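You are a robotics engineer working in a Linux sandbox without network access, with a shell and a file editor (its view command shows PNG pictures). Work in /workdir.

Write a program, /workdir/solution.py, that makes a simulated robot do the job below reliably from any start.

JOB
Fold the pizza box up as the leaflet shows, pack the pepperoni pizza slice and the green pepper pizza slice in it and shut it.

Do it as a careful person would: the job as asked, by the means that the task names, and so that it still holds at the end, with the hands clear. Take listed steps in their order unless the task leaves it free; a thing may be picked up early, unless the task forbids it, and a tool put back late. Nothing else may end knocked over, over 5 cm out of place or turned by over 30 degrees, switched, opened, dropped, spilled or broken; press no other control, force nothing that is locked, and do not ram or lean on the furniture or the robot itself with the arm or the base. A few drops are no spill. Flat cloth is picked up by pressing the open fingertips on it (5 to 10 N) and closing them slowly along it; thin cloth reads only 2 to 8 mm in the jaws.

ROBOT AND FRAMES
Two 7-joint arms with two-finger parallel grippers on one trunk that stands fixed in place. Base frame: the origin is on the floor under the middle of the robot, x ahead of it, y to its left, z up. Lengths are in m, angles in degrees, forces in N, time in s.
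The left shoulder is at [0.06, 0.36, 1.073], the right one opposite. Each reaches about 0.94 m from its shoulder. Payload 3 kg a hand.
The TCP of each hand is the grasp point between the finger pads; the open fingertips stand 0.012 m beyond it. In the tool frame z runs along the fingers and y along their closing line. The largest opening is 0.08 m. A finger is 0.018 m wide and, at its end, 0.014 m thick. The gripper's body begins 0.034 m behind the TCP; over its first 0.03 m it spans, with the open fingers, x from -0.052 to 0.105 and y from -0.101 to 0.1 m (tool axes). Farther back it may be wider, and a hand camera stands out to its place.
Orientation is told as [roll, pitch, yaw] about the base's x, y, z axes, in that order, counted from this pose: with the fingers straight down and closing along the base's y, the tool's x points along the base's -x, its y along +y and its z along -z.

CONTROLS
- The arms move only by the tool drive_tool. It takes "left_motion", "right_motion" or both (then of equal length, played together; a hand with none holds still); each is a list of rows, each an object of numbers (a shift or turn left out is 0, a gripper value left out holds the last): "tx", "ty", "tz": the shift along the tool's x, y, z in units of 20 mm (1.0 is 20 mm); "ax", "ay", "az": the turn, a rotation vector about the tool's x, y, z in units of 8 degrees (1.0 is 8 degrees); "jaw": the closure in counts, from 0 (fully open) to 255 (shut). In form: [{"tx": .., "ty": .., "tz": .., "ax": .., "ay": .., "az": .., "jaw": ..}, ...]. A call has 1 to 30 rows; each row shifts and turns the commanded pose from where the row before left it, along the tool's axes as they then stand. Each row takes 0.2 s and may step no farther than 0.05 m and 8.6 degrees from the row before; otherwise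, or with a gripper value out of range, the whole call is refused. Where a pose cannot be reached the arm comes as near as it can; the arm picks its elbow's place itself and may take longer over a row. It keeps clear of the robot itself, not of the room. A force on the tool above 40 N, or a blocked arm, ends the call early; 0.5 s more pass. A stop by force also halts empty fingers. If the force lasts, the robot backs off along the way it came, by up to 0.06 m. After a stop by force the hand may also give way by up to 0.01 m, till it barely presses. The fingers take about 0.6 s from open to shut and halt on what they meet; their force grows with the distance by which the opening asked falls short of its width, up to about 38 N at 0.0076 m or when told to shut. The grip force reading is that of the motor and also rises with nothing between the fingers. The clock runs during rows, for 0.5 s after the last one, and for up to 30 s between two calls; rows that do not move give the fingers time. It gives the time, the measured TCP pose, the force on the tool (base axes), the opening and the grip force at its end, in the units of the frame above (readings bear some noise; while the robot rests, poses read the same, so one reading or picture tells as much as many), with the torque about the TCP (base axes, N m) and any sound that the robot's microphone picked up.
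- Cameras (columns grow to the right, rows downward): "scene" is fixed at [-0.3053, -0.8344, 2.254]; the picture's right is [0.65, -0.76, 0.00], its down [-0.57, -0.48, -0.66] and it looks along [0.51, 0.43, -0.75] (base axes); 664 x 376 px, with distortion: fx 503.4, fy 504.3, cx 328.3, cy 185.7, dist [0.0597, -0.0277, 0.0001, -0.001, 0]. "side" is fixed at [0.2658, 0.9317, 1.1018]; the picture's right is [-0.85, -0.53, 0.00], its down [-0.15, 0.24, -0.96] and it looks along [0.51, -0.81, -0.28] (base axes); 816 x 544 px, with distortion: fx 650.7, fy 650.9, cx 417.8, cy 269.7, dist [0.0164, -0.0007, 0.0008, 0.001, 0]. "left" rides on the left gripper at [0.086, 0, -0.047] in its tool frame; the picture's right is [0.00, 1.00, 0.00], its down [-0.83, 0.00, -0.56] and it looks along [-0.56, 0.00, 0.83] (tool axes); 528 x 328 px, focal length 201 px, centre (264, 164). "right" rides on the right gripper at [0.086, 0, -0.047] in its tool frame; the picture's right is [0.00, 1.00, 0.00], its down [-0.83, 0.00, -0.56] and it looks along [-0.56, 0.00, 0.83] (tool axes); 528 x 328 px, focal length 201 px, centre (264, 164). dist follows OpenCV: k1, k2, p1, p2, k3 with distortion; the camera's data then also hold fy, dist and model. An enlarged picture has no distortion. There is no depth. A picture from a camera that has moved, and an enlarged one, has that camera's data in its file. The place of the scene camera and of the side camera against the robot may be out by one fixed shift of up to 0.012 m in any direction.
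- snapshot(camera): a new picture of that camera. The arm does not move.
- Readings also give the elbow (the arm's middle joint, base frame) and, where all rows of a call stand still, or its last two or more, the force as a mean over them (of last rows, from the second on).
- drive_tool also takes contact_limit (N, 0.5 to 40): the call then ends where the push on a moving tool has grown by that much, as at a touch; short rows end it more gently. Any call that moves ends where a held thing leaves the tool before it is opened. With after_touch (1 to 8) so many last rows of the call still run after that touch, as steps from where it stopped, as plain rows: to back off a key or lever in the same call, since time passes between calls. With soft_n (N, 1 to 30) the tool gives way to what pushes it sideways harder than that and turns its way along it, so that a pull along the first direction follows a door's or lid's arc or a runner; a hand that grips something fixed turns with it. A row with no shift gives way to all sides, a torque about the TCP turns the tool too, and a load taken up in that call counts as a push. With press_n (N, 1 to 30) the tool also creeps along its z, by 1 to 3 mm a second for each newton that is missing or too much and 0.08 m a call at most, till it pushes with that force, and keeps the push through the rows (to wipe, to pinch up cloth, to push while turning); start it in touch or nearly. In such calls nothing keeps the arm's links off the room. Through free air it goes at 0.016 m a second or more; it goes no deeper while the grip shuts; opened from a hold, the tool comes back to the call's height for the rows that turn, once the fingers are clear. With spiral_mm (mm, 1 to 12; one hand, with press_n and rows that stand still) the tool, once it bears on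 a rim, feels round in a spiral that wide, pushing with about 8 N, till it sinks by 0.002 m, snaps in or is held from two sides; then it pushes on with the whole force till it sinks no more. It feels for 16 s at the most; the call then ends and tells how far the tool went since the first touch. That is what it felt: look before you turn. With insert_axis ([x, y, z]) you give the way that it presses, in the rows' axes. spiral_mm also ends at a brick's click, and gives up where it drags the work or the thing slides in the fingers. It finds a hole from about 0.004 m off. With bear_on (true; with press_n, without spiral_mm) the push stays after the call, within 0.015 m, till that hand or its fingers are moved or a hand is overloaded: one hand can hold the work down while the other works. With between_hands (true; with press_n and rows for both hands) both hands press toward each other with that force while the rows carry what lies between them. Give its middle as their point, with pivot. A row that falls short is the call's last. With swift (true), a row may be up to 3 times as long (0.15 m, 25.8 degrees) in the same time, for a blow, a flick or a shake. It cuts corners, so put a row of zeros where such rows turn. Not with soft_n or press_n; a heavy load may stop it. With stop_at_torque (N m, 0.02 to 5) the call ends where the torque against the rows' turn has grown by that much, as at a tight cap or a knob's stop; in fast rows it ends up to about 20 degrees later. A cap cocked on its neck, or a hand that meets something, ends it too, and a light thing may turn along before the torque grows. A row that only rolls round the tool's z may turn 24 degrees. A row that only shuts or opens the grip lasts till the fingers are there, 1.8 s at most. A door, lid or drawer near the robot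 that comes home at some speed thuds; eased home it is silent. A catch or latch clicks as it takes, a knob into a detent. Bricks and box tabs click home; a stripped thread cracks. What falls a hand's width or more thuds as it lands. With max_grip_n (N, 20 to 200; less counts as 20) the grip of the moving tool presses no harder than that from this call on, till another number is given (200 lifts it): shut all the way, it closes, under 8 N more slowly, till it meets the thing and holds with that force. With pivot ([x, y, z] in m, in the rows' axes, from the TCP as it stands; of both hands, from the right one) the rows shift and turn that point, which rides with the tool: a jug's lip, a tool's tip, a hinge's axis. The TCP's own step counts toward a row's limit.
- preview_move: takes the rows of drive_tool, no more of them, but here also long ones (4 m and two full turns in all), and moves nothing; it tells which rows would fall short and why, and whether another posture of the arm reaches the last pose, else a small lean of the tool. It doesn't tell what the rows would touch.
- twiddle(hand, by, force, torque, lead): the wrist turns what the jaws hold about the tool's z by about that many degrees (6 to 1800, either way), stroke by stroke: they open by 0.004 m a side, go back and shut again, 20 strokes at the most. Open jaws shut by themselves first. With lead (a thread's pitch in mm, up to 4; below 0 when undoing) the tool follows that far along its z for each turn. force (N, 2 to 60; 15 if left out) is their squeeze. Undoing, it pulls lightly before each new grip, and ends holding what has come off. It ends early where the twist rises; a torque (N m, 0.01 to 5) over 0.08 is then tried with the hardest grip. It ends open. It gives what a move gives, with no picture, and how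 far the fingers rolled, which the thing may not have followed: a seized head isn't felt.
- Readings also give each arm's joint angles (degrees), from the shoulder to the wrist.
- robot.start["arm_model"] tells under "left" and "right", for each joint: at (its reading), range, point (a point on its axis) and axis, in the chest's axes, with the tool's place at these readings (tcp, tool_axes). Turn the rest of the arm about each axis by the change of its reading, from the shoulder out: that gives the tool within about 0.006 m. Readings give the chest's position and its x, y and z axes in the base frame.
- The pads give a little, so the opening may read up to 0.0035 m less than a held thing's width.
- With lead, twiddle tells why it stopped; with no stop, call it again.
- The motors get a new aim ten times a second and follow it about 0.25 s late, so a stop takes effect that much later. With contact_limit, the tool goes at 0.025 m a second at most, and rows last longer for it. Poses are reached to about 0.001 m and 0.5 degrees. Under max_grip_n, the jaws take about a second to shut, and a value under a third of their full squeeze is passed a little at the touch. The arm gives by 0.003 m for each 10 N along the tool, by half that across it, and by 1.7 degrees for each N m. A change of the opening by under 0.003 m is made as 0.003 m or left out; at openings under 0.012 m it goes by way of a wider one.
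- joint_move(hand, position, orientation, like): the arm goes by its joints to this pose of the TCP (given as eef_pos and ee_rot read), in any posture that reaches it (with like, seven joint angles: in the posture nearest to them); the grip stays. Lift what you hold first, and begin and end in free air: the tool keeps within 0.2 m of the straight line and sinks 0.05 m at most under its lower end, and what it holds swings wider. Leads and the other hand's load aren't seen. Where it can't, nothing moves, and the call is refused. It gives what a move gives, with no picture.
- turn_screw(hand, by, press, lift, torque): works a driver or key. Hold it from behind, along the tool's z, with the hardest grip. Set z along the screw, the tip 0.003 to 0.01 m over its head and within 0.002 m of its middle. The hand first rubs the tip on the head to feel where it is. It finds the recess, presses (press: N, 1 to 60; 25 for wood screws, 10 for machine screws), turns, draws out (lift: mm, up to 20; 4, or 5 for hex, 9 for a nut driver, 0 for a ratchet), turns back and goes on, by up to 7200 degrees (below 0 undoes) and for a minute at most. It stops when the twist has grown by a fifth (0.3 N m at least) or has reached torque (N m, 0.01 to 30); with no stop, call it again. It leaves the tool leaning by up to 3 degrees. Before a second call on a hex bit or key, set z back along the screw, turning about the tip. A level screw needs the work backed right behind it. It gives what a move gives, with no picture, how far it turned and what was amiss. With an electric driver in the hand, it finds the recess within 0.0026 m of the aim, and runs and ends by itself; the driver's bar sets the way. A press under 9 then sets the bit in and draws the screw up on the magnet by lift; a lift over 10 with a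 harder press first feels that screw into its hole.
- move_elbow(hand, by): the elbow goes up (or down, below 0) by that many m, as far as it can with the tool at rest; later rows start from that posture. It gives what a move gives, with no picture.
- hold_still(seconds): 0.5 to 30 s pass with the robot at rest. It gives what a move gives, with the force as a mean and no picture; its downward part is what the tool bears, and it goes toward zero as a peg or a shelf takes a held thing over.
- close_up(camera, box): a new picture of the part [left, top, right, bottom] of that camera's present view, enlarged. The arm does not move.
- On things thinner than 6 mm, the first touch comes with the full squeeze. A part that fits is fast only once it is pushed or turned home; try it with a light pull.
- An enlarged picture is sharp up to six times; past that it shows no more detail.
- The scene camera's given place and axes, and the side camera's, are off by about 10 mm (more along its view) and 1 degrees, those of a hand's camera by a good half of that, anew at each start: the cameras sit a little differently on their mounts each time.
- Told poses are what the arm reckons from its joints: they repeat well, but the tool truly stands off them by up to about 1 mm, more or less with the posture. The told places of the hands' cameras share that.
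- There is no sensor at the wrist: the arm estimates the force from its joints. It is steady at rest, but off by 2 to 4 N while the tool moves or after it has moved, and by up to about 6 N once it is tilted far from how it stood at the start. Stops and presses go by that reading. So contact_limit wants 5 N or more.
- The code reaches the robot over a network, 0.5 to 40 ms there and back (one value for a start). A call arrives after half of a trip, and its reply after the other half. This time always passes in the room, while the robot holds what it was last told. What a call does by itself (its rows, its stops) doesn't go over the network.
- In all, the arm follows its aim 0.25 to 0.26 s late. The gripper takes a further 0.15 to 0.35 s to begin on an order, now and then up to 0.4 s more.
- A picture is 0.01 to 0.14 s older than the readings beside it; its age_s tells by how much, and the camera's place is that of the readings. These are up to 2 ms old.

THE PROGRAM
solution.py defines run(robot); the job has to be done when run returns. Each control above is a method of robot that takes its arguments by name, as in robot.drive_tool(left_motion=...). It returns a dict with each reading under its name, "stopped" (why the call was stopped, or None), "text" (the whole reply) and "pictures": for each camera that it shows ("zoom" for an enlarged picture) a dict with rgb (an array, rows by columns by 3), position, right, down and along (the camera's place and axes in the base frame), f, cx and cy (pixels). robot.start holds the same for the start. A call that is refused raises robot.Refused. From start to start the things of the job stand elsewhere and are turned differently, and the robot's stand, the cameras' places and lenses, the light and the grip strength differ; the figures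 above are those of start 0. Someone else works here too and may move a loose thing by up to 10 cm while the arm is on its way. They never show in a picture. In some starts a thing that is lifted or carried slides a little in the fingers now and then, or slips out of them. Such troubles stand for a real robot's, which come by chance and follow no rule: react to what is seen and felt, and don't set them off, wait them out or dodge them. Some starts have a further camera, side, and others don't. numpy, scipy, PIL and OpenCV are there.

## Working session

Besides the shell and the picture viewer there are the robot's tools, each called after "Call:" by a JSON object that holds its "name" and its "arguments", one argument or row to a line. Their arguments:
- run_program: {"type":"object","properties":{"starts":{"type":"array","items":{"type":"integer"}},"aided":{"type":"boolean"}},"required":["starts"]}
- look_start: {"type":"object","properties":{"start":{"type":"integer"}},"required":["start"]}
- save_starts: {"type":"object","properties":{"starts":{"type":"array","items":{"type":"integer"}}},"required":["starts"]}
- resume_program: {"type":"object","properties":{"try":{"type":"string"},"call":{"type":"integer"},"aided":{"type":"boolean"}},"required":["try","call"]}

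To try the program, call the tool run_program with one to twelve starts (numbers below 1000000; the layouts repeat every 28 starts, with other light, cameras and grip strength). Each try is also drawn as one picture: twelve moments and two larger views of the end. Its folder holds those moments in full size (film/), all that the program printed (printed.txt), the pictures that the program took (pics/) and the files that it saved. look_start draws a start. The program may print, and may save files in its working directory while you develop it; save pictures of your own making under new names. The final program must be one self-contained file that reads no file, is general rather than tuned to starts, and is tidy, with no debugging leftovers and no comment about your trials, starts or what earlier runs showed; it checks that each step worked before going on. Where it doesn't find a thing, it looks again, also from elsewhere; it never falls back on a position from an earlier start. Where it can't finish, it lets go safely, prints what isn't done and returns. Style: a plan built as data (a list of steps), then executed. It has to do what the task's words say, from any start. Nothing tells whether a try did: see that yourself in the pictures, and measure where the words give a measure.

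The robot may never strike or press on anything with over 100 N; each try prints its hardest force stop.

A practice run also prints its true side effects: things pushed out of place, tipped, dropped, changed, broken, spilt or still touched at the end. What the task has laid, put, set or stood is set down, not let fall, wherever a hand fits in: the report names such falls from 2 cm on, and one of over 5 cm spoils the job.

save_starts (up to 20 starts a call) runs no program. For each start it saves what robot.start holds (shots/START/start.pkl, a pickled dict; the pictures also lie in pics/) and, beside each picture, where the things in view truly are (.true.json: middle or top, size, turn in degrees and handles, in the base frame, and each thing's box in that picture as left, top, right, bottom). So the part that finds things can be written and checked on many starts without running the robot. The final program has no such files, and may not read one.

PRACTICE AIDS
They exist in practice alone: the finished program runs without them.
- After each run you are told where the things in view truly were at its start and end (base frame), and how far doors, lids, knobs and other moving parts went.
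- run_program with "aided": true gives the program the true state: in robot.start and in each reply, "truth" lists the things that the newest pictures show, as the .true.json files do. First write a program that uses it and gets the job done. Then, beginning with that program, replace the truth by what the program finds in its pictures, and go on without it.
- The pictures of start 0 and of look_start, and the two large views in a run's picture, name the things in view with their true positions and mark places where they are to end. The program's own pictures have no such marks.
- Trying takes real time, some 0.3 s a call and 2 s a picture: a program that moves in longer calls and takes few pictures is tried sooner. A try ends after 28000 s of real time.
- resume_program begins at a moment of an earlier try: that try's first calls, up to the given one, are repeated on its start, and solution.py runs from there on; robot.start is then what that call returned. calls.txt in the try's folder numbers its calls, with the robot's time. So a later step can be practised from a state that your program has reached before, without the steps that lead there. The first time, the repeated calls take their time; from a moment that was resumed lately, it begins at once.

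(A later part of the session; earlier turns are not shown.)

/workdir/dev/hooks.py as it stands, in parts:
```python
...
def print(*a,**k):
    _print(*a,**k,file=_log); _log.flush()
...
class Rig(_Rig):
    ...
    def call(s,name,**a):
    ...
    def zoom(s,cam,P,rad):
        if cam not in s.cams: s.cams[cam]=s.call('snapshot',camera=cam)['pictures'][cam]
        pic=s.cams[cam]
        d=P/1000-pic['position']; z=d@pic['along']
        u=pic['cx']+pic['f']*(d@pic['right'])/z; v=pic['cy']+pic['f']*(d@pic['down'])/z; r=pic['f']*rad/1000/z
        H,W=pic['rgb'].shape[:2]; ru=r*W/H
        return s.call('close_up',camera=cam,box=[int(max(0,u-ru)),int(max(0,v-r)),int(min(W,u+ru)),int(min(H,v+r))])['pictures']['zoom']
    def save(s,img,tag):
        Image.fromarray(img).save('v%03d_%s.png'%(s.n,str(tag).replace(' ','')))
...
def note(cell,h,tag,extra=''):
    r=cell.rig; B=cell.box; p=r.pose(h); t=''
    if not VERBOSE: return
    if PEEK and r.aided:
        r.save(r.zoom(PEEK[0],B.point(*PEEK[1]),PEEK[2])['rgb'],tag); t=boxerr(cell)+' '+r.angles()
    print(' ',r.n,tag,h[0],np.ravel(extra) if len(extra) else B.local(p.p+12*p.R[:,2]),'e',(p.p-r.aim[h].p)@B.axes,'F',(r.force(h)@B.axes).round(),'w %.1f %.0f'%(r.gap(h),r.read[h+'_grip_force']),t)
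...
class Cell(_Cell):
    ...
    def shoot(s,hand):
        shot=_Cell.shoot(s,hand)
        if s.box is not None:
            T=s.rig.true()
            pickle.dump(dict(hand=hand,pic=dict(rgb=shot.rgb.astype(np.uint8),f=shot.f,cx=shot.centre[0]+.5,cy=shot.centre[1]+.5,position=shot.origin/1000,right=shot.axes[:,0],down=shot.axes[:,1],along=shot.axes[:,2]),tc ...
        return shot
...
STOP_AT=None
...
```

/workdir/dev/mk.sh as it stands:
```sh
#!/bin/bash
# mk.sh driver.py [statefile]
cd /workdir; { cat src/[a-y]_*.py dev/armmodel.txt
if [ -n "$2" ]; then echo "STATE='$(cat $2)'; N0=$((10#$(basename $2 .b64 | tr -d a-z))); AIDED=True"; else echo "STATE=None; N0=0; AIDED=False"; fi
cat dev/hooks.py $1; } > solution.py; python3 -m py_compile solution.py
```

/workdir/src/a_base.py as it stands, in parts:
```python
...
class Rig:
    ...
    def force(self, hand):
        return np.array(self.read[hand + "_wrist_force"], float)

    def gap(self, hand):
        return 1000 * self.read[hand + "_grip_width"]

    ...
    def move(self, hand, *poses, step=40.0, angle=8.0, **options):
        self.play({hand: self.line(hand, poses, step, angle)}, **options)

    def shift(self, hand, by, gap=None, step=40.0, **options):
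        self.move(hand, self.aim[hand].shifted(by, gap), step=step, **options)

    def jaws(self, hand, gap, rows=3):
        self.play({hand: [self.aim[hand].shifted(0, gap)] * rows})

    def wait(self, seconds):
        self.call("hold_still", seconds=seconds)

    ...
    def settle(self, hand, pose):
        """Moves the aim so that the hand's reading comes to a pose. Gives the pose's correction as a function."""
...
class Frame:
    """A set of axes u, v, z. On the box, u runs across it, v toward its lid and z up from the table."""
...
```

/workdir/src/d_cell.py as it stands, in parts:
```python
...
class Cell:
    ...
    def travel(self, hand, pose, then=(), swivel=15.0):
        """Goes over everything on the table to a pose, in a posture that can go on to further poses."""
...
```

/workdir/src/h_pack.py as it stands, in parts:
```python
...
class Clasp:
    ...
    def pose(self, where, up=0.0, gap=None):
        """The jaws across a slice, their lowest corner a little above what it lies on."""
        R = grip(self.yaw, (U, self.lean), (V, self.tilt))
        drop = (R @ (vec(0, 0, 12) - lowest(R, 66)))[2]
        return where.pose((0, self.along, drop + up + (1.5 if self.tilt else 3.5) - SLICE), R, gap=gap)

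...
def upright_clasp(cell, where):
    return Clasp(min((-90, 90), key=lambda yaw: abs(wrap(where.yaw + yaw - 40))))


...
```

```bash
cd /workdir; cat runs/072_start6/log.txt | cut -c1-200; cat runs/072_start6/printed.txt | tail; cat > dev/e35.py <<'E'
def run(robot):
    global VERBOSE, STOP_AT
    VERBOSE=1
    T={t['name']:t for t in robot.start['truth']}
    y=round(1000*T['pizza box']['centre'][1]); x=round(1000*T['pizza box']['centre'][0])
    c=Cell(robot); r=c.rig; c.box=Frame((*(1000*np.array(T['pizza box']['centre'][:2])),740),0)
    h='right'
    asks={87:(49,47),213:(46,45),119:(44,43),166:(42,40),134:(38,35)}[y]
    for nm,ask in zip(('pepperoni pizza slice','green pepper pizza slice'),asks):
      for rep in range(2):
        c.shoot(h); t=r.T[nm]; W=Frame((*(1000*np.array(t['centre'][:2])),766),t['yaw']); k=upright_clasp(c,W)
        c.travel(h,k.pose(W,70,76)); r.move(h,k.pose(W,25),k.pose(W,-1.5),step=12); r.settle(h,k.pose(W,-1.5))
        for g in(62,56.5,(56.5+ask)/2,ask): r.jaws(h,g,4)
        note(c,h,'%s ask %s'%(nm[:5],ask)); r.move(h,k.pose(W,20),step=4); out=[]
        for i in range(3):
            r.call('snapshot',camera=h); out.append((1000*np.array(r.T[nm]['centre'])-r.pose(h).p)[2]); 
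            if i<2: r.wait(5); print('   ',r.gap(h),r.read[h+'_grip_force'])
        note(c,h,'held',out); print(r.T[nm])
        r.move(h,k.pose(W),step=4); r.jaws(h,62,4); r.shift(h,90*Z)
E
dev/mk.sh dev/e35.py
```

```text
  9 ask 50 r [  13.2 -378.6   15.4] e [0.2 0.6 0.6] F [ 0. -1. -0.] w 51.0 3 
  15 held r [ -6.5  -9.4 -12.4] e [-0.2 -0.4 -0.1] F [ 1. -1. -2.] w 50.7 2 
[0.054, 0.13, 0.018]
  27 ask 48 r [  13.7 -379.6   15.7] e [ 0.5 -0.   0.5] F [ 1. -0. -0.] w 49.1 3 
  33 held r [ -8.3 -11.9 -22. ] e [-0.3 -0.2  0.5] F [-1. -1. -1.] w 48.4 2 
[0.054, 0.13, 0.018]
  45 ask 0 r [  13.  -380.2   15.4] e [ 0.2 -0.1  0.6] F [-1. -1. -0.] w 24.4 29 
  51 held r [-6.2 -6.1 -6.1] e [-0.3  0.1 -0.4] F [-0. -1. -2.] w 19.2 34 
[0.054, 0.13, 0.018]
```

Call:
{"name": "run_program", "arguments": {
  "starts": [1,2,6,12,24],
  "aided": true
}}

```text
start 1: the program ran to its end; ended at 126 s after 84 calls; force stops 0; side effects: pepperoni slice broken; picture: runs/073_start1/film.png
truly, at the start (base frame, m): pizza box middle [0.642, 0.087, 0.741], turned -3.0 degrees; pepperoni pizza slice middle [0.618, -0.292, 0.761], turned -115.0 degrees; pizza box inside top [0.642, 0.088, 0.743], turned -3.0 degrees; green pepper pizza slice middle [0.759, -0.367, 0.761], turned -120.0 degrees; pizza box left back ear middle [0.532, 0.212, 0.741], turned to 0.0 degrees (shut 90.0, open 0.0); pizza box back wall middle [0.648, 0.207, 0.741], turned to -0.0 degrees (shut 90.0, open 0.0); pizza box left side middle [0.526, 0.092, 0.741], turned to 0.0 degrees (shut 90.0, open 0.0); pizza box left lid wing middle [0.548, 0.331, 0.741], turned to 0.0 degrees (shut 90.0, open 0.0); pizza box lid middle [0.653, 0.323, 0.741], turned to 0.0 degrees (shut 90.0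, open 0.0); pizza box right back ear middle [0.763, 0.201, 0.741], turned to 0.0 degrees (shut 90.0, open 0.0); pizza box right side middle [0.757, 0.081, 0.741], turned to 0.0 degrees (shut 90.0, open 0.0); pizza box left front ear middle [0.521, -0.03, 0.741], turned to -0.0 degrees (shut 90.0, open 0.0); serving board middle [0.688, -0.329, 0.746], turned -118.0 degrees; pizza box front wall middle [0.636, -0.034, 0.741], turned to -0.0 degrees (shut 90.0, open 0.0); pizza box wall top middle [0.635, -0.061, 0.741], turned to -0.0 degrees (shut 90.0, open 0.0); pizza box right lid wing middle [0.759, 0.321, 0.741], turned to 0.0 degrees (shut 90.0, open 0.0)
truly, at the end (base frame, m): pizza box middle [0.642, 0.087, 0.741], turned -3.0 degrees; pepperoni pizza slice middle [0.617, -0.292, 0.759], turned -115.0 degrees; pizza box inside top [0.642, 0.088, 0.743], turned -3.0 degrees; green pepper pizza slice middle [0.757, -0.367, 0.761], turned -120.0 degrees; serving board middle [0.688, -0.329, 0.746], turned -118.0 degrees; pizza box left back ear middle [0.532, 0.212, 0.741], turned to 0.0 degrees (shut 90.0, open 0.0); pizza box back wall middle [0.648, 0.207, 0.741], turned to -0.0 degrees (shut 90.0, open 0.0); pizza box left side middle [0.526, 0.092, 0.741], turned to 0.0 degrees (shut 90.0, open 0.0); pizza box left lid wing middle [0.548, 0.331, 0.741], turned to 0.0 degrees (shut 90.0, open 0.0); pizza box inner wall middle [0.633, -0.088, 0.741], turned to 0.0 degrees (shut 90.0, open 0.0); pizza box lid middle [0.653, 0.323, 0.741], turned to 0.0 degrees (shut 90.0, open 0.0); pizza box right back ear middle [0.763, 0.201, 0.741], turned to 0.0 degrees (shut 90.0, open 0.0); pizza box right side middle [0.757, 0.081, 0.741], turned to 0.0 degrees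 (shut 90.0, open 0.0); pizza box right front ear middle [0.751, -0.041, 0.741], turned to -0.0 degrees (shut 90.0, open 0.0); pizza box left front ear middle [0.521, -0.03, 0.741], turned to -0.0 degrees (shut 90.0, open 0.0); pizza box wall top middle [0.635, -0.061, 0.741], turned to -0.0 degrees (shut 90.0, open 0.0)
truly, parts that move: pizza box left back ear turns from 90 (shut) to 0 (open) degrees: 0 at the start, 0 to 0 on the way, 0 at the end; pizza box back wall turns from 90 (shut) to 0 (open) degrees: -0 at the start, -0 to -0 on the way, -0 at the end; pizza box left side turns from 90 (shut) to 0 (open) degrees: 0 at the start, 0 to 0 on the way, 0 at the end; pizza box left lid wing turns from 90 (shut) to 0 (open) degrees: 0 at the start, 0 to 0 on the way, 0 at the end; pizza box lid turns from 90 (shut) to 0 (open) degrees: 0 at the start, 0 to 0 on the way, 0 at the end; pizza box right back ear turns from 90 (shut) to 0 (open) degrees: 0 at the start, 0 to 0 on the way, 0 at the end; pizza box right side turns from 90 (shut) to 0 (open) degrees: 0 at the start, 0 to 0 on the way, 0 at the end; pizza box left front ear turns from 90 (shut) to 0 (open) degrees: -0 at the start, -0 to -0 on the way, -0 at the end

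start 2: the program ran to its end; ended at 125 s after 82 calls; force stops 0; side effects: pepperoni slice broken; picture: runs/073_start2/film.png
truly, at the start (base frame, m): pizza box middle [0.731, 0.213, 0.741], turned -8.0 degrees; pepperoni pizza slice middle [0.679, -0.252, 0.761], turned -72.0 degrees; pizza box inside top [0.732, 0.215, 0.743], turned -8.0 degrees; green pepper pizza slice middle [0.833, -0.21, 0.761], turned -77.0 degrees; pizza box left side middle [0.617, 0.229, 0.741], turned to 0.0 degrees (shut 90.0, open 0.0); pizza box left back ear middle [0.633, 0.348, 0.741], turned to 0.0 degrees (shut 90.0, open 0.0); pizza box left front ear middle [0.601, 0.107, 0.741], turned to -0.0 degrees (shut 90.0, open 0.0); pizza box left lid wing middle [0.659, 0.465, 0.741], turned to 0.0 degrees (shut 90.0, open 0.0); pizza box back wall middle [0.748, 0.333, 0.741], turned to -0.0 degrees (shut 90.0, open 0.0); serving board middle [0.756, -0.231, 0.746], turned -75.0 degrees; pizza box lid middle [0.763, 0.447, 0.741], turned to 0.0 degrees (shut 90.0, open 0.0); pizza box front wall middle [0.715, 0.094, 0.741], turned to -0.0 degrees (shut 90.0, open 0.0); pizza box wall top middle [0.712, 0.066, 0.741], turned to -0.0 degrees (shut 90.0, open 0.0); pizza box inner wall middle [0.708, 0.04, 0.741], turned to 0.0 degrees (shut 90.0, open 0.0); pizza box right side middle [0.846, 0.198, 0.741], turned to 0.0 degrees (shut 90.0, open 0.0); pizza box right back ear middle [0.862, 0.317, 0.741], turned to 0.0 degrees (shut 90.0, open 0.0)
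truly, at the end (base frame, m): pizza box middle [0.731, 0.213, 0.741], turned -8.0 degrees; pepperoni pizza slice middle [0.679, -0.252, 0.761], turned -72.0 degrees; pizza box inside top [0.732, 0.215, 0.743], turned -8.0 degrees; green pepper pizza slice middle [0.833, -0.21, 0.761], turned -77.0 degrees; serving board middle [0.756, -0.231, 0.746], turned -75.0 degrees; pizza box left side middle [0.617, 0.229, 0.741], turned to 0.0 degrees (shut 90.0, open 0.0); pizza box left back ear middle [0.633, 0.348, 0.741], turned to 0.0 degrees (shut 90.0, open 0.0); pizza box inner wall middle [0.708, 0.04, 0.741], turned to 0.0 degrees (shut 90.0, open 0.0); pizza box right front ear middle [0.829, 0.076, 0.741], turned to -0.0 degrees (shut 90.0, open 0.0); pizza box wall top middle [0.712, 0.066, 0.741], turned to -0.0 degrees (shut 90.0, open 0.0); pizza box left front ear middle [0.601, 0.107, 0.741], turned to -0.0 degrees (shut 90.0, open 0.0); pizza box left lid wing middle [0.659, 0.465, 0.741], turned to 0.0 degrees (shut 90.0, open 0.0); pizza box front wall middle [0.715, 0.094, 0.741], turned to -0.0 degrees (shut 90.0, open 0.0); pizza box back wall middle [0.748, 0.333, 0.741], turned to -0.0 degrees (shut 90.0, open 0.0); pizza box lid middle [0.763, 0.447, 0.741], turned to 0.0 degrees (shut 90.0, open 0.0); pizza box right side middle [0.846, 0.198, 0.741], turned to 0.0 degrees (shut 90.0, open 0.0)
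truly, parts that move: pizza box left side turns from 90 (shut) to 0 (open) degrees: 0 at the start, 0 to 0 on the way, 0 at the end; pizza box left back ear turns from 90 (shut) to 0 (open) degrees: 0 at the start, 0 to 0 on the way, 0 at the end; pizza box left front ear turns from 90 (shut) to 0 (open) degrees: -0 at the start, -0 to -0 on the way, -0 at the end; pizza box left lid wing turns from 90 (shut) to 0 (open) degrees: 0 at the start, 0 to 0 on the way, 0 at the end; pizza box back wall turns from 90 (shut) to 0 (open) degrees: -0 at the start, -0 to -0 on the way, -0 at the end; pizza box lid turns from 90 (shut) to 0 (open) degrees: 0 at the start, 0 to 0 on the way, 0 at the end; pizza box front wall turns from 90 (shut) to 0 (open) degrees: -0 at the start, -0 to -0 on the way, -0 at the end; pizza box wall top turns from 90 (shut) to 0 (open) degrees: -0 at the start, -0 to -0 on the way, -0 at the end

start 6: the program ran to its end; ended at 125 s after 78 calls; force stops 0; side effects: pepperoni slice broken; pepper slice broken; picture: runs/073_start6/film.png
truly, at the start (base frame, m): pizza box middle [0.691, 0.119, 0.741], turned 36.0 degrees; pepperoni pizza slice middle [0.704, -0.26, 0.761], turned -46.0 degrees; pizza box inside top [0.69, 0.121, 0.743], turned 36.0 degrees; green pepper pizza slice middle [0.825, -0.156, 0.761], turned -51.0 degrees; pizza box left lid wing middle [0.464, 0.25, 0.741], turned to 0.0 degrees (shut 90.0, open 0.0); pizza box left back ear middle [0.526, 0.148, 0.741], turned to 0.0 degrees (shut 90.0, open 0.0); pizza box lid middle [0.551, 0.31, 0.741], turned to -0.0 degrees (shut 90.0, open 0.0); pizza box back wall middle [0.619, 0.217, 0.741], turned to -0.0 degrees (shut 90.0, open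 0.0); pizza box lid flap middle [0.486, 0.4, 0.741], turned to 0.0 degrees (shut 90.0, open 0.0); pizza box left side middle [0.597, 0.051, 0.741], turned to 0.0 degrees (shut 90.0, open 0.0); pizza box right lid wing middle [0.635, 0.375, 0.741], turned to 0.0 degrees (shut 90.0, open 0.0); pizza box right back ear middle [0.713, 0.285, 0.741], turned to 0.0 degrees (shut 90.0, open 0.0); pizza box right side middle [0.784, 0.188, 0.741], turned to 0.0 degrees (shut 90.0, open 0.0); pizza box left front ear middle [0.669, -0.048, 0.741], turned to -0.0 degrees (shut 90.0, open 0.0); serving board middle [0.764, -0.208, 0.746], turned -49.0 degrees; pizza box front wall middle [0.762, 0.022, 0.741], turned to -0.0 degrees (shut 90.0, open 0.0)
truly, at the end (base frame, m): pizza box middle [0.691, 0.119, 0.741], turned 36.0 degrees; pepperoni pizza slice middle [0.704, -0.26, 0.761], turned -46.0 degrees; pizza box inside top [0.69, 0.121, 0.743], turned 36.0 degrees; green pepper pizza slice middle [0.827, -0.155, 0.761], turned -52.0 degrees; serving board middle [0.765, -0.209, 0.746], turned -49.0 degrees; pizza box inner wall middle [0.794, -0.022, 0.741], turned to 0.0 degrees (shut 90.0, open 0.0); pizza box wall top middle [0.778, 0.0, 0.741], turned to -0.0 degrees (shut 90.0, open 0.0); pizza box front wall middle [0.762, 0.022, 0.741], turned to -0.0 degrees (shut 90.0, open 0.0); pizza box left front ear middle [0.669, -0.048, 0.741], turned to -0.0 degrees (shut 90.0, open 0.0); pizza box left lid wing middle [0.464, 0.25, 0.741], turned to 0.0 degrees (shut 90.0, open 0.0); pizza box right front ear middle [0.856, 0.089, 0.741], turned to -0.0 degrees (shut 90.0, open 0.0); pizza box left back ear middle [0.526, 0.148, 0.741], turned to 0.0 degrees (shut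 90.0, open 0.0); pizza box lid middle [0.551, 0.31, 0.741], turned to -0.0 degrees (shut 90.0, open 0.0); pizza box back wall middle [0.619, 0.217, 0.741], turned to -0.0 degrees (shut 90.0, open 0.0); pizza box lid flap middle [0.486, 0.4, 0.741], turned to 0.0 degrees (shut 90.0, open 0.0); pizza box left side middle [0.597, 0.051, 0.741], turned to 0.0 degrees (shut 90.0, open 0.0)
truly, parts that move: pizza box left lid wing turns from 90 (shut) to 0 (open) degrees: 0 at the start, 0 to 0 on the way, 0 at the end; pizza box left back ear turns from 90 (shut) to 0 (open) degrees: 0 at the start, 0 to 0 on the way, 0 at the end; pizza box lid turns from 90 (shut) to 0 (open) degrees: -0 at the start, -0 to -0 on the way, -0 at the end; pizza box back wall turns from 90 (shut) to 0 (open) degrees: -0 at the start, -0 to -0 on the way, -0 at the end; pizza box lid flap turns from 90 (shut) to 0 (open) degrees: 0 at the start, 0 to 0 on the way, 0 at the end; pizza box left side turns from 90 (shut) to 0 (open) degrees: 0 at the start, 0 to 0 on the way, 0 at the end; pizza box right lid wing turns from 90 (shut) to 0 (open) degrees: 0 at the start, 0 to 0 on the way, 0 at the end; pizza box right back ear turns from 90 (shut) to 0 (open) degrees: 0 at the start, 0 to 0 on the way, 0 at the end

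start 12: the program ran to its end; ended at 122 s after 78 calls; force stops 0; side effects: none; picture: runs/073_start12/film.png
truly, at the start (base frame, m): pizza box middle [0.723, 0.166, 0.741], turned -1.0 degrees; pepperoni pizza slice middle [0.71, -0.19, 0.761], turned 144.0 degrees; pizza box inside top [0.723, 0.168, 0.743], turned -1.0 degrees; green pepper pizza slice middle [0.609, -0.314, 0.761], turned 139.0 degrees; serving board middle [0.659, -0.252, 0.746], turned 141.0 degrees; pizza box left side middle [0.607, 0.168, 0.741], turned to 0.0 degrees (shut 90.0, open 0.0); pizza box left front ear middle [0.605, 0.046, 0.741], turned to -0.0 degrees (shut 90.0, open 0.0); pizza box left back ear middle [0.609, 0.288, 0.741], turned to 0.0 degrees (shut 90.0, open 0.0); pizza box front wall middle [0.721, 0.045, 0.741], turned to -0.0 degrees (shut 90.0, open 0.0); pizza box back wall middle [0.725, 0.287, 0.741], turned to -0.0 degrees (shut 90.0, open 0.0); pizza box wall top middle [0.72, 0.018, 0.741], turned to -0.0 degrees (shut 90.0, open 0.0); pizza box left lid wing middle [0.621, 0.407, 0.741], turned to 0.0 degrees (shut 90.0, open 0.0); pizza box inner wall middle [0.72, -0.009, 0.741], turned to 0.0 degrees (shut 90.0, open 0.0); pizza box lid middle [0.727, 0.402, 0.741], turned to 0.0 degrees (shut 90.0, open 0.0); pizza box right side middle [0.838, 0.164, 0.741], turned to 0.0 degrees (shut 90.0, open 0.0)
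truly, at the end (base frame, m): pizza box middle [0.723, 0.166, 0.741], turned -1.0 degrees; pepperoni pizza slice middle [0.711, -0.189, 0.761], turned 144.0 degrees; pizza box inside top [0.723, 0.168, 0.743], turned -1.0 degrees; green pepper pizza slice middle [0.61, -0.315, 0.761], turned 139.0 degrees; serving board middle [0.659, -0.252, 0.746], turned 141.0 degrees; pizza box left side middle [0.607, 0.168, 0.741], turned to 0.0 degrees (shut 90.0, open 0.0); pizza box left front ear middle [0.605, 0.046, 0.741], turned to -0.0 degrees (shut 90.0, open 0.0); pizza box left back ear middle [0.609, 0.288, 0.741], turned to 0.0 degrees (shut 90.0, open 0.0); pizza box inner wall middle [0.72, -0.009, 0.741], turned to 0.0 degrees (shut 90.0, open 0.0); pizza box wall top middle [0.72, 0.018, 0.741], turned to -0.0 degrees (shut 90.0, open 0.0); pizza box front wall middle [0.721, 0.045, 0.741], turned to -0.0 degrees (shut 90.0, open 0.0); pizza box back wall middle [0.725, 0.287, 0.741], turned to -0.0 degrees (shut 90.0, open 0.0); pizza box left lid wing middle [0.621, 0.407, 0.741], turned to 0.0 degrees (shut 90.0, open 0.0); pizza box lid middle [0.727, 0.402, 0.741], turned to 0.0 degrees (shut 90.0, open 0.0); pizza box right side middle [0.838, 0.164, 0.741], turned to 0.0 degrees (shut 90.0, open 0.0); pizza box right front ear middle [0.836, 0.042, 0.741], turned to -0.0 degrees (shut 90.0, open 0.0)
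truly, parts that move: pizza box left side turns from 90 (shut) to 0 (open) degrees: 0 at the start, 0 to 0 on the way, 0 at the end; pizza box left front ear turns from 90 (shut) to 0 (open) degrees: -0 at the start, -0 to -0 on the way, -0 at the end; pizza box left back ear turns from 90 (shut) to 0 (open) degrees: 0 at the start, 0 to 0 on the way, 0 at the end; pizza box front wall turns from 90 (shut) to 0 (open) degrees: -0 at the start, -0 to -0 on the way, -0 at the end; pizza box back wall turns from 90 (shut) to 0 (open) degrees: -0 at the start, -0 to -0 on the way, -0 at the end; pizza box wall top turns from 90 (shut) to 0 (open) degrees: -0 at the start, -0 to -0 on the way, -0 at the end; pizza box left lid wing turns from 90 (shut) to 0 (open) degrees: 0 at the start, 0 to 0 on the way, 0 at the end; pizza box inner wall turns from 90 (shut) to 0 (open) degrees: 0 at the start, 0 to 0 on the way, 0 at the end

start 24: the program ran to its end; ended at 120 s after 74 calls; force stops 0; side effects: pepperoni slice broken; pepper slice broken; picture: runs/073_start24/film.png
truly, at the start (base frame, m): pizza box middle [0.616, 0.134, 0.741], turned -3.0 degrees; pepperoni pizza slice middle [0.591, -0.345, 0.761], turned 1.0 degrees; pizza box inside top [0.616, 0.136, 0.743], turned -3.0 degrees; green pepper pizza slice middle [0.598, -0.185, 0.761], turned -4.0 degrees; pizza box left back ear middle [0.507, 0.26, 0.741], turned to 0.0 degrees (shut 90.0, open 0.0); pizza box left side middle [0.5, 0.14, 0.741], turned to 0.0 degrees (shut 90.0, open 0.0); pizza box back wall middle [0.622, 0.255, 0.741], turned to -0.0 degrees (shut 90.0, open 0.0); serving board middle [0.595, -0.265, 0.746], turned -2.0 degrees; pizza box left lid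 wing middle [0.522, 0.378, 0.741], turned to 0.0 degrees (shut 90.0, open 0.0); pizza box lid middle [0.628, 0.37, 0.741], turned to 0.0 degrees (shut 90.0, open 0.0); pizza box right back ear middle [0.737, 0.249, 0.741], turned to 0.0 degrees (shut 90.0, open 0.0); pizza box left front ear middle [0.495, 0.017, 0.741], turned to -0.0 degrees (shut 90.0, open 0.0); pizza box right side middle [0.732, 0.128, 0.741], turned to 0.0 degrees (shut 90.0, open 0.0); pizza box front wall middle [0.61, 0.013, 0.741], turned to -0.0 degrees (shut 90.0, open 0.0); pizza box wall top middle [0.609, -0.014, 0.741], turned to -0.0 degrees (shut 90.0, open 0.0); pizza box right lid wing middle [0.733, 0.368, 0.741], turned to 0.0 degrees (shut 90.0, open 0.0)
truly, at the end (base frame, m): pizza box middle [0.616, 0.134, 0.741], turned -3.0 degrees; pepperoni pizza slice middle [0.592, -0.345, 0.761], turned 1.0 degrees; pizza box inside top [0.616, 0.136, 0.743], turned -3.0 degrees; green pepper pizza slice middle [0.6, -0.184, 0.761], turned -4.0 degrees; serving board middle [0.595, -0.265, 0.746], turned -2.0 degrees; pizza box inner wall middle [0.607, -0.041, 0.741], turned to 0.0 degrees (shut 90.0, open 0.0); pizza box wall top middle [0.609, -0.014, 0.741], turned to -0.0 degrees (shut 90.0, open 0.0); pizza box front wall middle [0.61, 0.013, 0.741], turned to -0.0 degrees (shut 90.0, open 0.0); pizza box left front ear middle [0.495, 0.017, 0.741], turned to -0.0 degrees (shut 90.0, open 0.0); pizza box right front ear middle [0.725, 0.006, 0.741], turned to -0.0 degrees (shut 90.0, open 0.0); pizza box left back ear middle [0.507, 0.26, 0.741], turned to 0.0 degrees (shut 90.0, open 0.0); pizza box left side middle [0.5, 0.14, 0.741], turned to 0.0 degrees (shut 90.0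, open 0.0); pizza box back wall middle [0.622, 0.255, 0.741], turned to -0.0 degrees (shut 90.0, open 0.0); pizza box left lid wing middle [0.522, 0.378, 0.741], turned to 0.0 degrees (shut 90.0, open 0.0); pizza box lid middle [0.628, 0.37, 0.741], turned to 0.0 degrees (shut 90.0, open 0.0); pizza box right back ear middle [0.737, 0.249, 0.741], turned to 0.0 degrees (shut 90.0, open 0.0)
truly, parts that move: pizza box left back ear turns from 90 (shut) to 0 (open) degrees: 0 at the start, 0 to 0 on the way, 0 at the end; pizza box left side turns from 90 (shut) to 0 (open) degrees: 0 at the start, 0 to 0 on the way, 0 at the end; pizza box back wall turns from 90 (shut) to 0 (open) degrees: -0 at the start, -0 to -0 on the way, -0 at the end; pizza box left lid wing turns from 90 (shut) to 0 (open) degrees: 0 at the start, 0 to 0 on the way, 0 at the end; pizza box lid turns from 90 (shut) to 0 (open) degrees: 0 at the start, 0 to 0 on the way, 0 at the end; pizza box right back ear turns from 90 (shut) to 0 (open) degrees: 0 at the start, 0 to 0 on the way, 0 at the end; pizza box left front ear turns from 90 (shut) to 0 (open) degrees: -0 at the start, -0 to -0 on the way, -0 at the end; pizza box right side turns from 90 (shut) to 0 (open) degrees: 0 at the start, 0 to 0 on the way, 0 at the end
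```

```bash
cd /workdir; for s in 1 2 6 12 24; do echo == $s; grep -v "^{" runs/073_start$s/log.txt | cut -c1-160; done; grep "^{" runs/073_start1/log.txt | head -2
```

```text
== 1
STOP 9 drive_tool stopped in row 3 (right hand): the held thing left the tool; the commanded pose is now the measured one
  11 peppe ask 49 r [ -23.9 -378.7   14. ] e [0.  0.1 0.3] F [-0.  1. -1.] w 49.5 2 
    50.3 3.5
    48.800000000000004 0.1
  17 held r [ -5.6  -8.1 -26.3] e [-0.2  0.4 -0.2] F [ 0.  1. -2.] w 48.8 0 
STOP 29 drive_tool stopped in row 3 (right hand): the held thing left the tool; the commanded pose is now the measured one
  31 peppe ask 49 r [ -23.7 -379.2   13.8] e [0.1 0.1 0.3] F [1. 1. 1.] w 48.8 1 
    48.800000000000004 1.0
    48.800000000000004 1.5
  37 held r [-7.6 -7.7 -7.7] e [-0.1  0.3  0.2] F [ 1.  2. -2.] w 48.8 2 
STOP 49 drive_tool stopped in row 2 (right hand): the held thing left the tool; the commanded pose is now the measured one
  51 green ask 47 r [ 117.  -454.2   14.8] e [-0.3 -0.   0.6] F [1. 2. 1.] w 45.6 4 
    45.6 3.9
    45.6 3.4
  57 held r [-5.3 -6.1 -6.1] e [-0.2  0.2 -0.4] F [ 0.  2. -2.] w 45.6 3 
STOP 68 drive_tool stopped in row 4 (right hand): the held thing left the tool; the commanded pose is now the measured one
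STOP 69 drive_tool stopped in row 1 (right hand): the held thing left the tool; the commanded pose is now the measured one
STOP 73 drive_tool stopped in row 3 (right hand): the held thing left the tool; the commanded pose is now the measured one
  75 green ask 47 r [ 115.6 -453.9   13.7] e [-0.4 -0.1  0.1] F [2. 2. 0.] w 47.6 2 
    47.6 2.4
    47.6 3.0
  81 held r [-4.4 -4.4 -4.3] e [-0.2  0.5 -0.2] F [ 2.  2. -2.] w 47.6 3 
== 2
STOP 9 drive_tool stopped in row 2 (right hand): the held thing left the tool; the commanded pose is now the measured one
  11 peppe ask 46 r [ -51.8 -465.1   14. ] e [0.4 0.  0.5] F [-1. -1.  2.] w 46.5 2 
    46.9 4.2
    46.199999999999996 1.1
  17 held r [ -4.8  -8.7 -17.7] e [-0.6  0.   0.2] F [-2. -1. -0.] w 46.2 1 
  29 peppe ask 46 r [ -52.1 -464.8   14.7] e [-0.1  0.4  1.1] F [-1. -1.  0.] w 46.2 2 
STOP 30 drive_tool stopped in row 1 (right hand): the held thing left the tool; the commanded pose is now the measured one
    46.199999999999996 1.6
    46.199999999999996 1.3
  37 held r [-5.6 -5.4 -5.4] e [-0.3 -0.1 -0.1] F [-1. -2. -3.] w 46.2 1 
STOP 48 drive_tool stopped in row 3 (right hand): the held thing left the tool; the commanded pose is now the measured one
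STOP 51 drive_tool stopped in row 2 (right hand): the held thing left the tool; the commanded pose is now the measured one
  53 green ask 45 r [ 102.  -423.3   13.6] e [ 0.1 -0.4  0.3] F [-0. -1.  0.] w 44.4 6 
    44.4 5.6
    44.4 5.2
  59 held r [-3.8 -4.2 -4.2] e [ 0.5  0.4 -0.3] F [-1. -1. -1.] w 44.4 5 
STOP 71 drive_tool stopped in row 2 (right hand): the held thing left the tool; the commanded pose is now the measured one
  73 green ask 45 r [ 103.  -422.8   13.4] e [0.2 0.2 0.5] F [-3. -2.  4.] w 43.4 7 
    43.4 6.6
    43.4 6.1
  79 held r [-4.6 -4.6 -4.6] e [-0.5 -0.3  0.1] F [ 0. -1. -2.] w 43.4 6 
== 6
STOP 9 drive_tool stopped in row 4 (right hand): the held thing left the tool; the commanded pose is now the measured one
  11 peppe ask 44 r [  13.1 -379.3   13.5] e [ 0.2  0.2 -0.1] F [ 0. -2.  0.] w 44.2 1 
    45.0 3.6
    45.0 3.3
  17 held r [-4.8 -6.9 -9.9] e [-0.5 -0.2 -0.6] F [ 1. -1. -1.] w 45.0 3 
  29 peppe ask 44 r [  12.9 -378.5   13.6] e [0.3 0.3 0.2] F [-1. -1. -0.] w 44.2 2 
    44.699999999999996 3.3
    44.699999999999996 4.0
  35 held r [-4.8 -7.7 -9.7] e [-0.1 -0.2  0.2] F [-0. -2. -3.] w 44.7 4 
STOP 47 drive_tool stopped in row 4 (right hand): the held thing left the tool; the commanded pose is now the measured one
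  49 green ask 43 r [ 133.7 -274.9   13.7] e [-0.1  0.2  0.3] F [-0. -2. -0.] w 43.4 1 
    44.2 3.2
    43.7 2.0
  55 held r [ -5.4  -8.5 -12.5] e [0.  0.2 0. ] F [-2. -1. -5.] w 43.7 2 
STOP 67 drive_tool stopped in row 4 (right hand): the held thing left the tool; the commanded pose is now the measured one
  69 green ask 43 r [ 135.1 -273.8   13.9] e [-0.1 -0.2  0.4] F [ 3. -0. -0.] w 42.9 1 
    43.4 2.4
    42.9 1.0
  75 held r [ -6.1  -8.7 -17.7] e [0.  0.4 0.2] F [ 1. -0. -2.] w 42.9 1 
== 12
  9 peppe ask 42 r [ -13.2 -356.9   14.4] e [ 0.  -0.5  0.7] F [1. 1. 1.] w 43.7 7 
    43.7 6.7
    43.7 7.4
  15 held r [-4.6 -5.3 -5.3] e [ 0.7  0.1 -0.2] F [ 0. -1. -0.] w 43.7 7 
STOP 26 drive_tool stopped in row 2 (right hand): the held thing left the tool; the commanded pose is now the measured one
  29 peppe ask 42 r [ -12.4 -354.7   13.6] e [-0.5  0.3  0.3] F [-1.  0.  0.] w 43.5 7 
    43.5 6.5
    43.5 6.6
  35 held r [-4.2 -4.2 -4.2] e [-0.2 -0.3 -0.3] F [-2. -1.  1.] w 43.5 7 
STOP 46 drive_tool stopped in row 2 (right hand): the held thing left the tool; the commanded pose is now the measured one
  49 green ask 40 r [-113.5 -480.    13.2] e [ 0.3  0.  -0.2] F [ 1. -2.  1.] w 41.8 7 
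    41.7 6.3
    41.7 6.6
  55 held r [-3.8 -4.3 -4.3] e [ 0.5 -0.4 -0.2] F [-1. -1. -0.] w 41.7 7 
STOP 66 drive_tool stopped in row 3 (right hand): the held thing left the tool; the commanded pose is now the measured one
  69 green ask 40 r [-114.3 -480.6   13.9] e [-0.4  0.4  0.3] F [1. 1. 2.] w 41.8 6 
    41.8 6.8
    41.8 6.1
  75 held r [-4.7 -4.7 -4.6] e [ 0.3  0.1 -0.9] F [ 0. -1. -2.] w 41.8 6 
== 24
  9 peppe ask 38 r [ -25.1 -479.2   14.6] e [-0.3 -0.3  0.9] F [-1. -1.  3.] w 39.7 7 
    39.699999999999996 7.2
    39.699999999999996 7.5
  15 held r [-5.6 -5.6 -5.6] e [-0.2  0.4  0.1] F [-1. -0. -1.] w 39.7 8 
STOP 26 drive_tool stopped in row 4 (right hand): the held thing left the tool; the commanded pose is now the measured one
  29 peppe ask 38 r [ -23.6 -478.7   14.4] e [-0.3  0.   0.9] F [-2. -0.  4.] w 39.7 6 
    39.699999999999996 6.3
    39.699999999999996 6.0
  35 held r [-5. -5. -5.] e [-0.3  0.5  0.5] F [ 0.  0. -2.] w 39.7 6 
  47 green ask 35 r [ -17.9 -319.6   14.2] e [-0.2 -0.1  0.3] F [-1. -1. -1.] w 36.7 9 
    36.7 8.7
    36.7 9.0
  53 held r [-5.6 -5.5 -5.5] e [-0.2 -0.2  0. ] F [-1. -0. -1.] w 36.7 9 
  65 green ask 35 r [ -17.  -317.8   14.3] e [0.1 0.5 0.5] F [-1. -0. -0.] w 36.7 8 
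    36.7 7.6
    36.7 8.5
  71 held r [-4.5 -4.5 -4.5] e [-0.3  0.9  0. ] F [-0. -1. -0.] w 36.7 8 
{'name': 'pepperoni pizza slice', 'centre': [0.617, -0.292, 0.761], 'size': [0.054, 0.13, 0.018], 'yaw': -115.0, 'tilt': 0, 'foot_top_z': [0.752, 0.77], 'n': 17}
{'name': 'pepperoni pizza slice', 'centre': [0.617, -0.292, 0.78], 'size': [0.054, 0.13, 0.018], 'yaw': -115.0, 'tilt': 0, 'foot_top_z': [0.771, 0.79], 'n': 37}
```

```bash
cd /workdir; cat > dev/e36.py <<'E'
def run(robot):
    T={t['name']:t for t in robot.start['truth']}
    c=Cell(robot); r=c.rig; c.box=Frame((*(1000*np.array(T['pizza box']['centre'][:2])),740),0)
    h='right'; r.patience=1000
    for nm in ('pepperoni pizza slice','green pepper pizza slice'):
      for dy,lean,tilt,up,along in ((0,0,0,-2,0),(3,0,0,-2,0),(0,0,0,-2,8),(0,0,0,-2,-8),(0,0,3,-1,0),(0,10,0,-2,0),(0,0,0,-3,0),(0,0,0,-2,0)):
        c.shoot(h); t=r.T[nm]; W=Frame((*(1000*np.array(t['centre'][:2])),766),t['yaw']+dy); k=upright_clasp(c,W); k.lean,k.tilt,k.along=lean,tilt,along
        if np.linalg.norm(r.aim[h].p-W.origin)>90: c.travel(h,k.pose(W,70,76))
        r.move(h,k.pose(W,25,70),k.pose(W,up),step=12); r.settle(h,k.pose(W,up)); fs=[]
        for g in(56,52,49,46):
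            r.jaws(h,g,4); fs.append((r.gap(h),r.read[h+'_grip_force']))
        r.move(h,k.pose(W,20),step=8); out=[]
        for i in range(2):
            r.call('snapshot',camera=h); t=r.T[nm]; out.append(1000*t['foot_top_z'][0]-r.pose(h).p[2]+12)
            if i<1: r.wait(4); fs.append((r.gap(h),r.read[h+'_grip_force']))
        if dy==0 and lean==0 and along==0 and up==-3:
            for cam in('side','scene'):
                try: r.save(r.zoom(cam,r.pose(h).p,90)['rgb'],cam)
                except Exception as e: pass
        print(nm[:5],(dy,lean,tilt,up,along),' '.join('%.1f:%.1f'%f for f in fs),np.array(out),t['tilt'],t['size'],'Fz %.1f'%r.force(h)[2])
        r.shift(h,Z*(753.5-1000*t['foot_top_z'][0]),step=8); r.jaws(h,62,4); r.shift(h,50*Z)
E
dev/mk.sh dev/e36.py
```

```text
(no output)
```

Call:
{"name": "run_program", "arguments": {
  "starts": [6,12],
  "aided": true
}}

```text
start 6: the program crashed; ended at 122 s after 100 calls; force stops 1, the hardest at 40 N; side effects: none; picture: runs/074_start6/film.png
truly, at the start (base frame, m): pizza box middle [0.691, 0.119, 0.741], turned 36.0 degrees; pepperoni pizza slice middle [0.704, -0.26, 0.761], turned -46.0 degrees; pizza box inside top [0.69, 0.121, 0.743], turned 36.0 degrees; green pepper pizza slice middle [0.825, -0.156, 0.761], turned -51.0 degrees; pizza box left lid wing middle [0.464, 0.25, 0.741], turned to 0.0 degrees (shut 90.0, open 0.0); pizza box left back ear middle [0.526, 0.148, 0.741], turned to 0.0 degrees (shut 90.0, open 0.0); pizza box lid middle [0.551, 0.31, 0.741], turned to -0.0 degrees (shut 90.0, open 0.0); pizza box back wall middle [0.619, 0.217, 0.741], turned to -0.0 degrees (shut 90.0, open 0.0); pizza box lid flap middle [0.486, 0.4, 0.741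], turned to 0.0 degrees (shut 90.0, open 0.0); pizza box left side middle [0.597, 0.051, 0.741], turned to 0.0 degrees (shut 90.0, open 0.0); pizza box right lid wing middle [0.635, 0.375, 0.741], turned to 0.0 degrees (shut 90.0, open 0.0); pizza box right back ear middle [0.713, 0.285, 0.741], turned to 0.0 degrees (shut 90.0, open 0.0); pizza box right side middle [0.784, 0.188, 0.741], turned to 0.0 degrees (shut 90.0, open 0.0); pizza box left front ear middle [0.669, -0.048, 0.741], turned to -0.0 degrees (shut 90.0, open 0.0); serving board middle [0.764, -0.208, 0.746], turned -49.0 degrees; pizza box front wall middle [0.762, 0.022, 0.741], turned to -0.0 degrees (shut 90.0, open 0.0)
truly, at the end (base frame, m): pizza box middle [0.691, 0.119, 0.741], turned 36.0 degrees; pepperoni pizza slice middle [0.702, -0.257, 0.761], turned -46.0 degrees; pizza box inside top [0.69, 0.121, 0.743], turned 36.0 degrees; green pepper pizza slice middle [0.824, -0.154, 0.761], turned -52.0 degrees; serving board middle [0.762, -0.205, 0.746], turned -50.0 degrees; pizza box left front ear middle [0.669, -0.048, 0.741], turned to -0.0 degrees (shut 90.0, open 0.0); pizza box inner wall middle [0.794, -0.022, 0.741], turned to 0.0 degrees (shut 90.0, open 0.0); pizza box wall top middle [0.778, 0.0, 0.741], turned to -0.0 degrees (shut 90.0, open 0.0); pizza box left lid wing middle [0.464, 0.25, 0.741], turned to 0.0 degrees (shut 90.0, open 0.0); pizza box left back ear middle [0.526, 0.148, 0.741], turned to 0.0 degrees (shut 90.0, open 0.0); pizza box lid middle [0.551, 0.31, 0.741], turned to -0.0 degrees (shut 90.0, open 0.0); pizza box front wall middle [0.762, 0.022, 0.741], turned to -0.0 degrees (shut 90.0, open 0.0); pizza box back wall middle [0.619, 0.217,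 0.741], turned to -0.0 degrees (shut 90.0, open 0.0); pizza box lid flap middle [0.486, 0.4, 0.741], turned to 0.0 degrees (shut 90.0, open 0.0); pizza box left side middle [0.597, 0.051, 0.741], turned to 0.0 degrees (shut 90.0, open 0.0); pizza box right lid wing middle [0.635, 0.375, 0.741], turned to 0.0 degrees (shut 90.0, open 0.0)
truly, parts that move: pizza box left lid wing turns from 90 (shut) to 0 (open) degrees: 0 at the start, 0 to 0 on the way, 0 at the end; pizza box left back ear turns from 90 (shut) to 0 (open) degrees: 0 at the start, 0 to 0 on the way, 0 at the end; pizza box lid turns from 90 (shut) to 0 (open) degrees: -0 at the start, -0 to -0 on the way, -0 at the end; pizza box back wall turns from 90 (shut) to 0 (open) degrees: -0 at the start, -0 to -0 on the way, -0 at the end; pizza box lid flap turns from 90 (shut) to 0 (open) degrees: 0 at the start, 0 to 0 on the way, 0 at the end; pizza box left side turns from 90 (shut) to 0 (open) degrees: 0 at the start, 0 to 0 on the way, 0 at the end; pizza box right lid wing turns from 90 (shut) to 0 (open) degrees: 0 at the start, 0 to 0 on the way, 0 at the end; pizza box right back ear turns from 90 (shut) to 0 (open) degrees: 0 at the start, 0 to 0 on the way, 0 at the end
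Traceback (most recent call last):
  File "solution.py", line 1802, in run
    r.jaws(h,g,4); fs.append((r.gap(h),r.read[h+'_grip_force']))
    ~~~~~~^^^^^^^
  File "solution.py", line 208, in jaws
    self.play({hand: [self.aim[hand].shifted(0, gap)] * rows})
    ~~~~~~~~~^^^^^^^^^^^^^^^^^^^^^^^^^^^^^^^^^^^^^^^^^^^^^^^^^
  File "solution.py", line 1714, in play
    return _Rig.play(s,paths,**o)
           ~~~~~~~~~^^^^^^^^^^^^^
  File "solution.py", line 189, in play
    self.confirm(reply, paths)
    ~~~~~~~~~~~~^^^^^^^^^^^^^^
  File "solution.py", line 196, in confirm
    raise Stopped(reply["stopped"])
<run_path>.Stopped: stopped in row 1 (right hand): the force on the tool passed its limit at 40 N (the readings are from after the stop); the commanded pose is now the measured one

start 12: the program ran to its end; ended at 341 s after 290 calls; force stops 0; side effects: pepper slice broken; picture: runs/074_start12/film.png
truly, at the start (base frame, m): pizza box middle [0.723, 0.166, 0.741], turned -1.0 degrees; pepperoni pizza slice middle [0.71, -0.19, 0.761], turned 144.0 degrees; pizza box inside top [0.723, 0.168, 0.743], turned -1.0 degrees; green pepper pizza slice middle [0.609, -0.314, 0.761], turned 139.0 degrees; serving board middle [0.659, -0.252, 0.746], turned 141.0 degrees; pizza box left side middle [0.607, 0.168, 0.741], turned to 0.0 degrees (shut 90.0, open 0.0); pizza box left front ear middle [0.605, 0.046, 0.741], turned to -0.0 degrees (shut 90.0, open 0.0); pizza box left back ear middle [0.609, 0.288, 0.741], turned to 0.0 degrees (shut 90.0, open 0.0); pizza box front wall middle [0.721, 0.045, 0.741], turned to -0.0 degrees (shut 90.0, open 0.0); pizza box back wall middle [0.725, 0.287, 0.741], turned to -0.0 degrees (shut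 90.0, open 0.0); pizza box wall top middle [0.72, 0.018, 0.741], turned to -0.0 degrees (shut 90.0, open 0.0); pizza box left lid wing middle [0.621, 0.407, 0.741], turned to 0.0 degrees (shut 90.0, open 0.0); pizza box inner wall middle [0.72, -0.009, 0.741], turned to 0.0 degrees (shut 90.0, open 0.0); pizza box lid middle [0.727, 0.402, 0.741], turned to 0.0 degrees (shut 90.0, open 0.0); pizza box right side middle [0.838, 0.164, 0.741], turned to 0.0 degrees (shut 90.0, open 0.0)
truly, at the end (base frame, m): pizza box middle [0.723, 0.166, 0.741], turned -1.0 degrees; pepperoni pizza slice middle [0.714, -0.19, 0.761], turned 147.0 degrees; pizza box inside top [0.723, 0.168, 0.743], turned -1.0 degrees; green pepper pizza slice middle [0.612, -0.318, 0.761], turned 142.0 degrees; serving board middle [0.659, -0.252, 0.746], turned 141.0 degrees; pizza box left side middle [0.607, 0.168, 0.741], turned to 0.0 degrees (shut 90.0, open 0.0); pizza box left front ear middle [0.605, 0.046, 0.741], turned to -0.0 degrees (shut 90.0, open 0.0); pizza box left back ear middle [0.609, 0.288, 0.741], turned to 0.0 degrees (shut 90.0, open 0.0); pizza box inner wall middle [0.72, -0.009, 0.741], turned to 0.0 degrees (shut 90.0, open 0.0); pizza box wall top middle [0.72, 0.018, 0.741], turned to -0.0 degrees (shut 90.0, open 0.0); pizza box front wall middle [0.721, 0.045, 0.741], turned to -0.0 degrees (shut 90.0, open 0.0); pizza box back wall middle [0.725, 0.287, 0.741], turned to -0.0 degrees (shut 90.0, open 0.0); pizza box left lid wing middle [0.621, 0.407, 0.741], turned to 0.0 degrees (shut 90.0, open 0.0); pizza box right front ear middle [0.836, 0.042, 0.741], turned to -0.0 degrees (shut 90.0, open 0.0); pizza box lid middle [0.727, 0.402, 0.741], turned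 to 0.0 degrees (shut 90.0, open 0.0); pizza box right side middle [0.838, 0.164, 0.741], turned to 0.0 degrees (shut 90.0, open 0.0)
truly, parts that move: pizza box left side turns from 90 (shut) to 0 (open) degrees: 0 at the start, 0 to 0 on the way, 0 at the end; pizza box left front ear turns from 90 (shut) to 0 (open) degrees: -0 at the start, -0 to -0 on the way, -0 at the end; pizza box left back ear turns from 90 (shut) to 0 (open) degrees: 0 at the start, 0 to 0 on the way, 0 at the end; pizza box front wall turns from 90 (shut) to 0 (open) degrees: -0 at the start, -0 to -0 on the way, -0 at the end; pizza box back wall turns from 90 (shut) to 0 (open) degrees: -0 at the start, -0 to -0 on the way, -0 at the end; pizza box wall top turns from 90 (shut) to 0 (open) degrees: -0 at the start, -0 to -0 on the way, -0 at the end; pizza box left lid wing turns from 90 (shut) to 0 (open) degrees: 0 at the start, 0 to 0 on the way, 0 at the end; pizza box inner wall turns from 90 (shut) to 0 (open) degrees: 0 at the start, 0 to 0 on the way, 0 at the end
```

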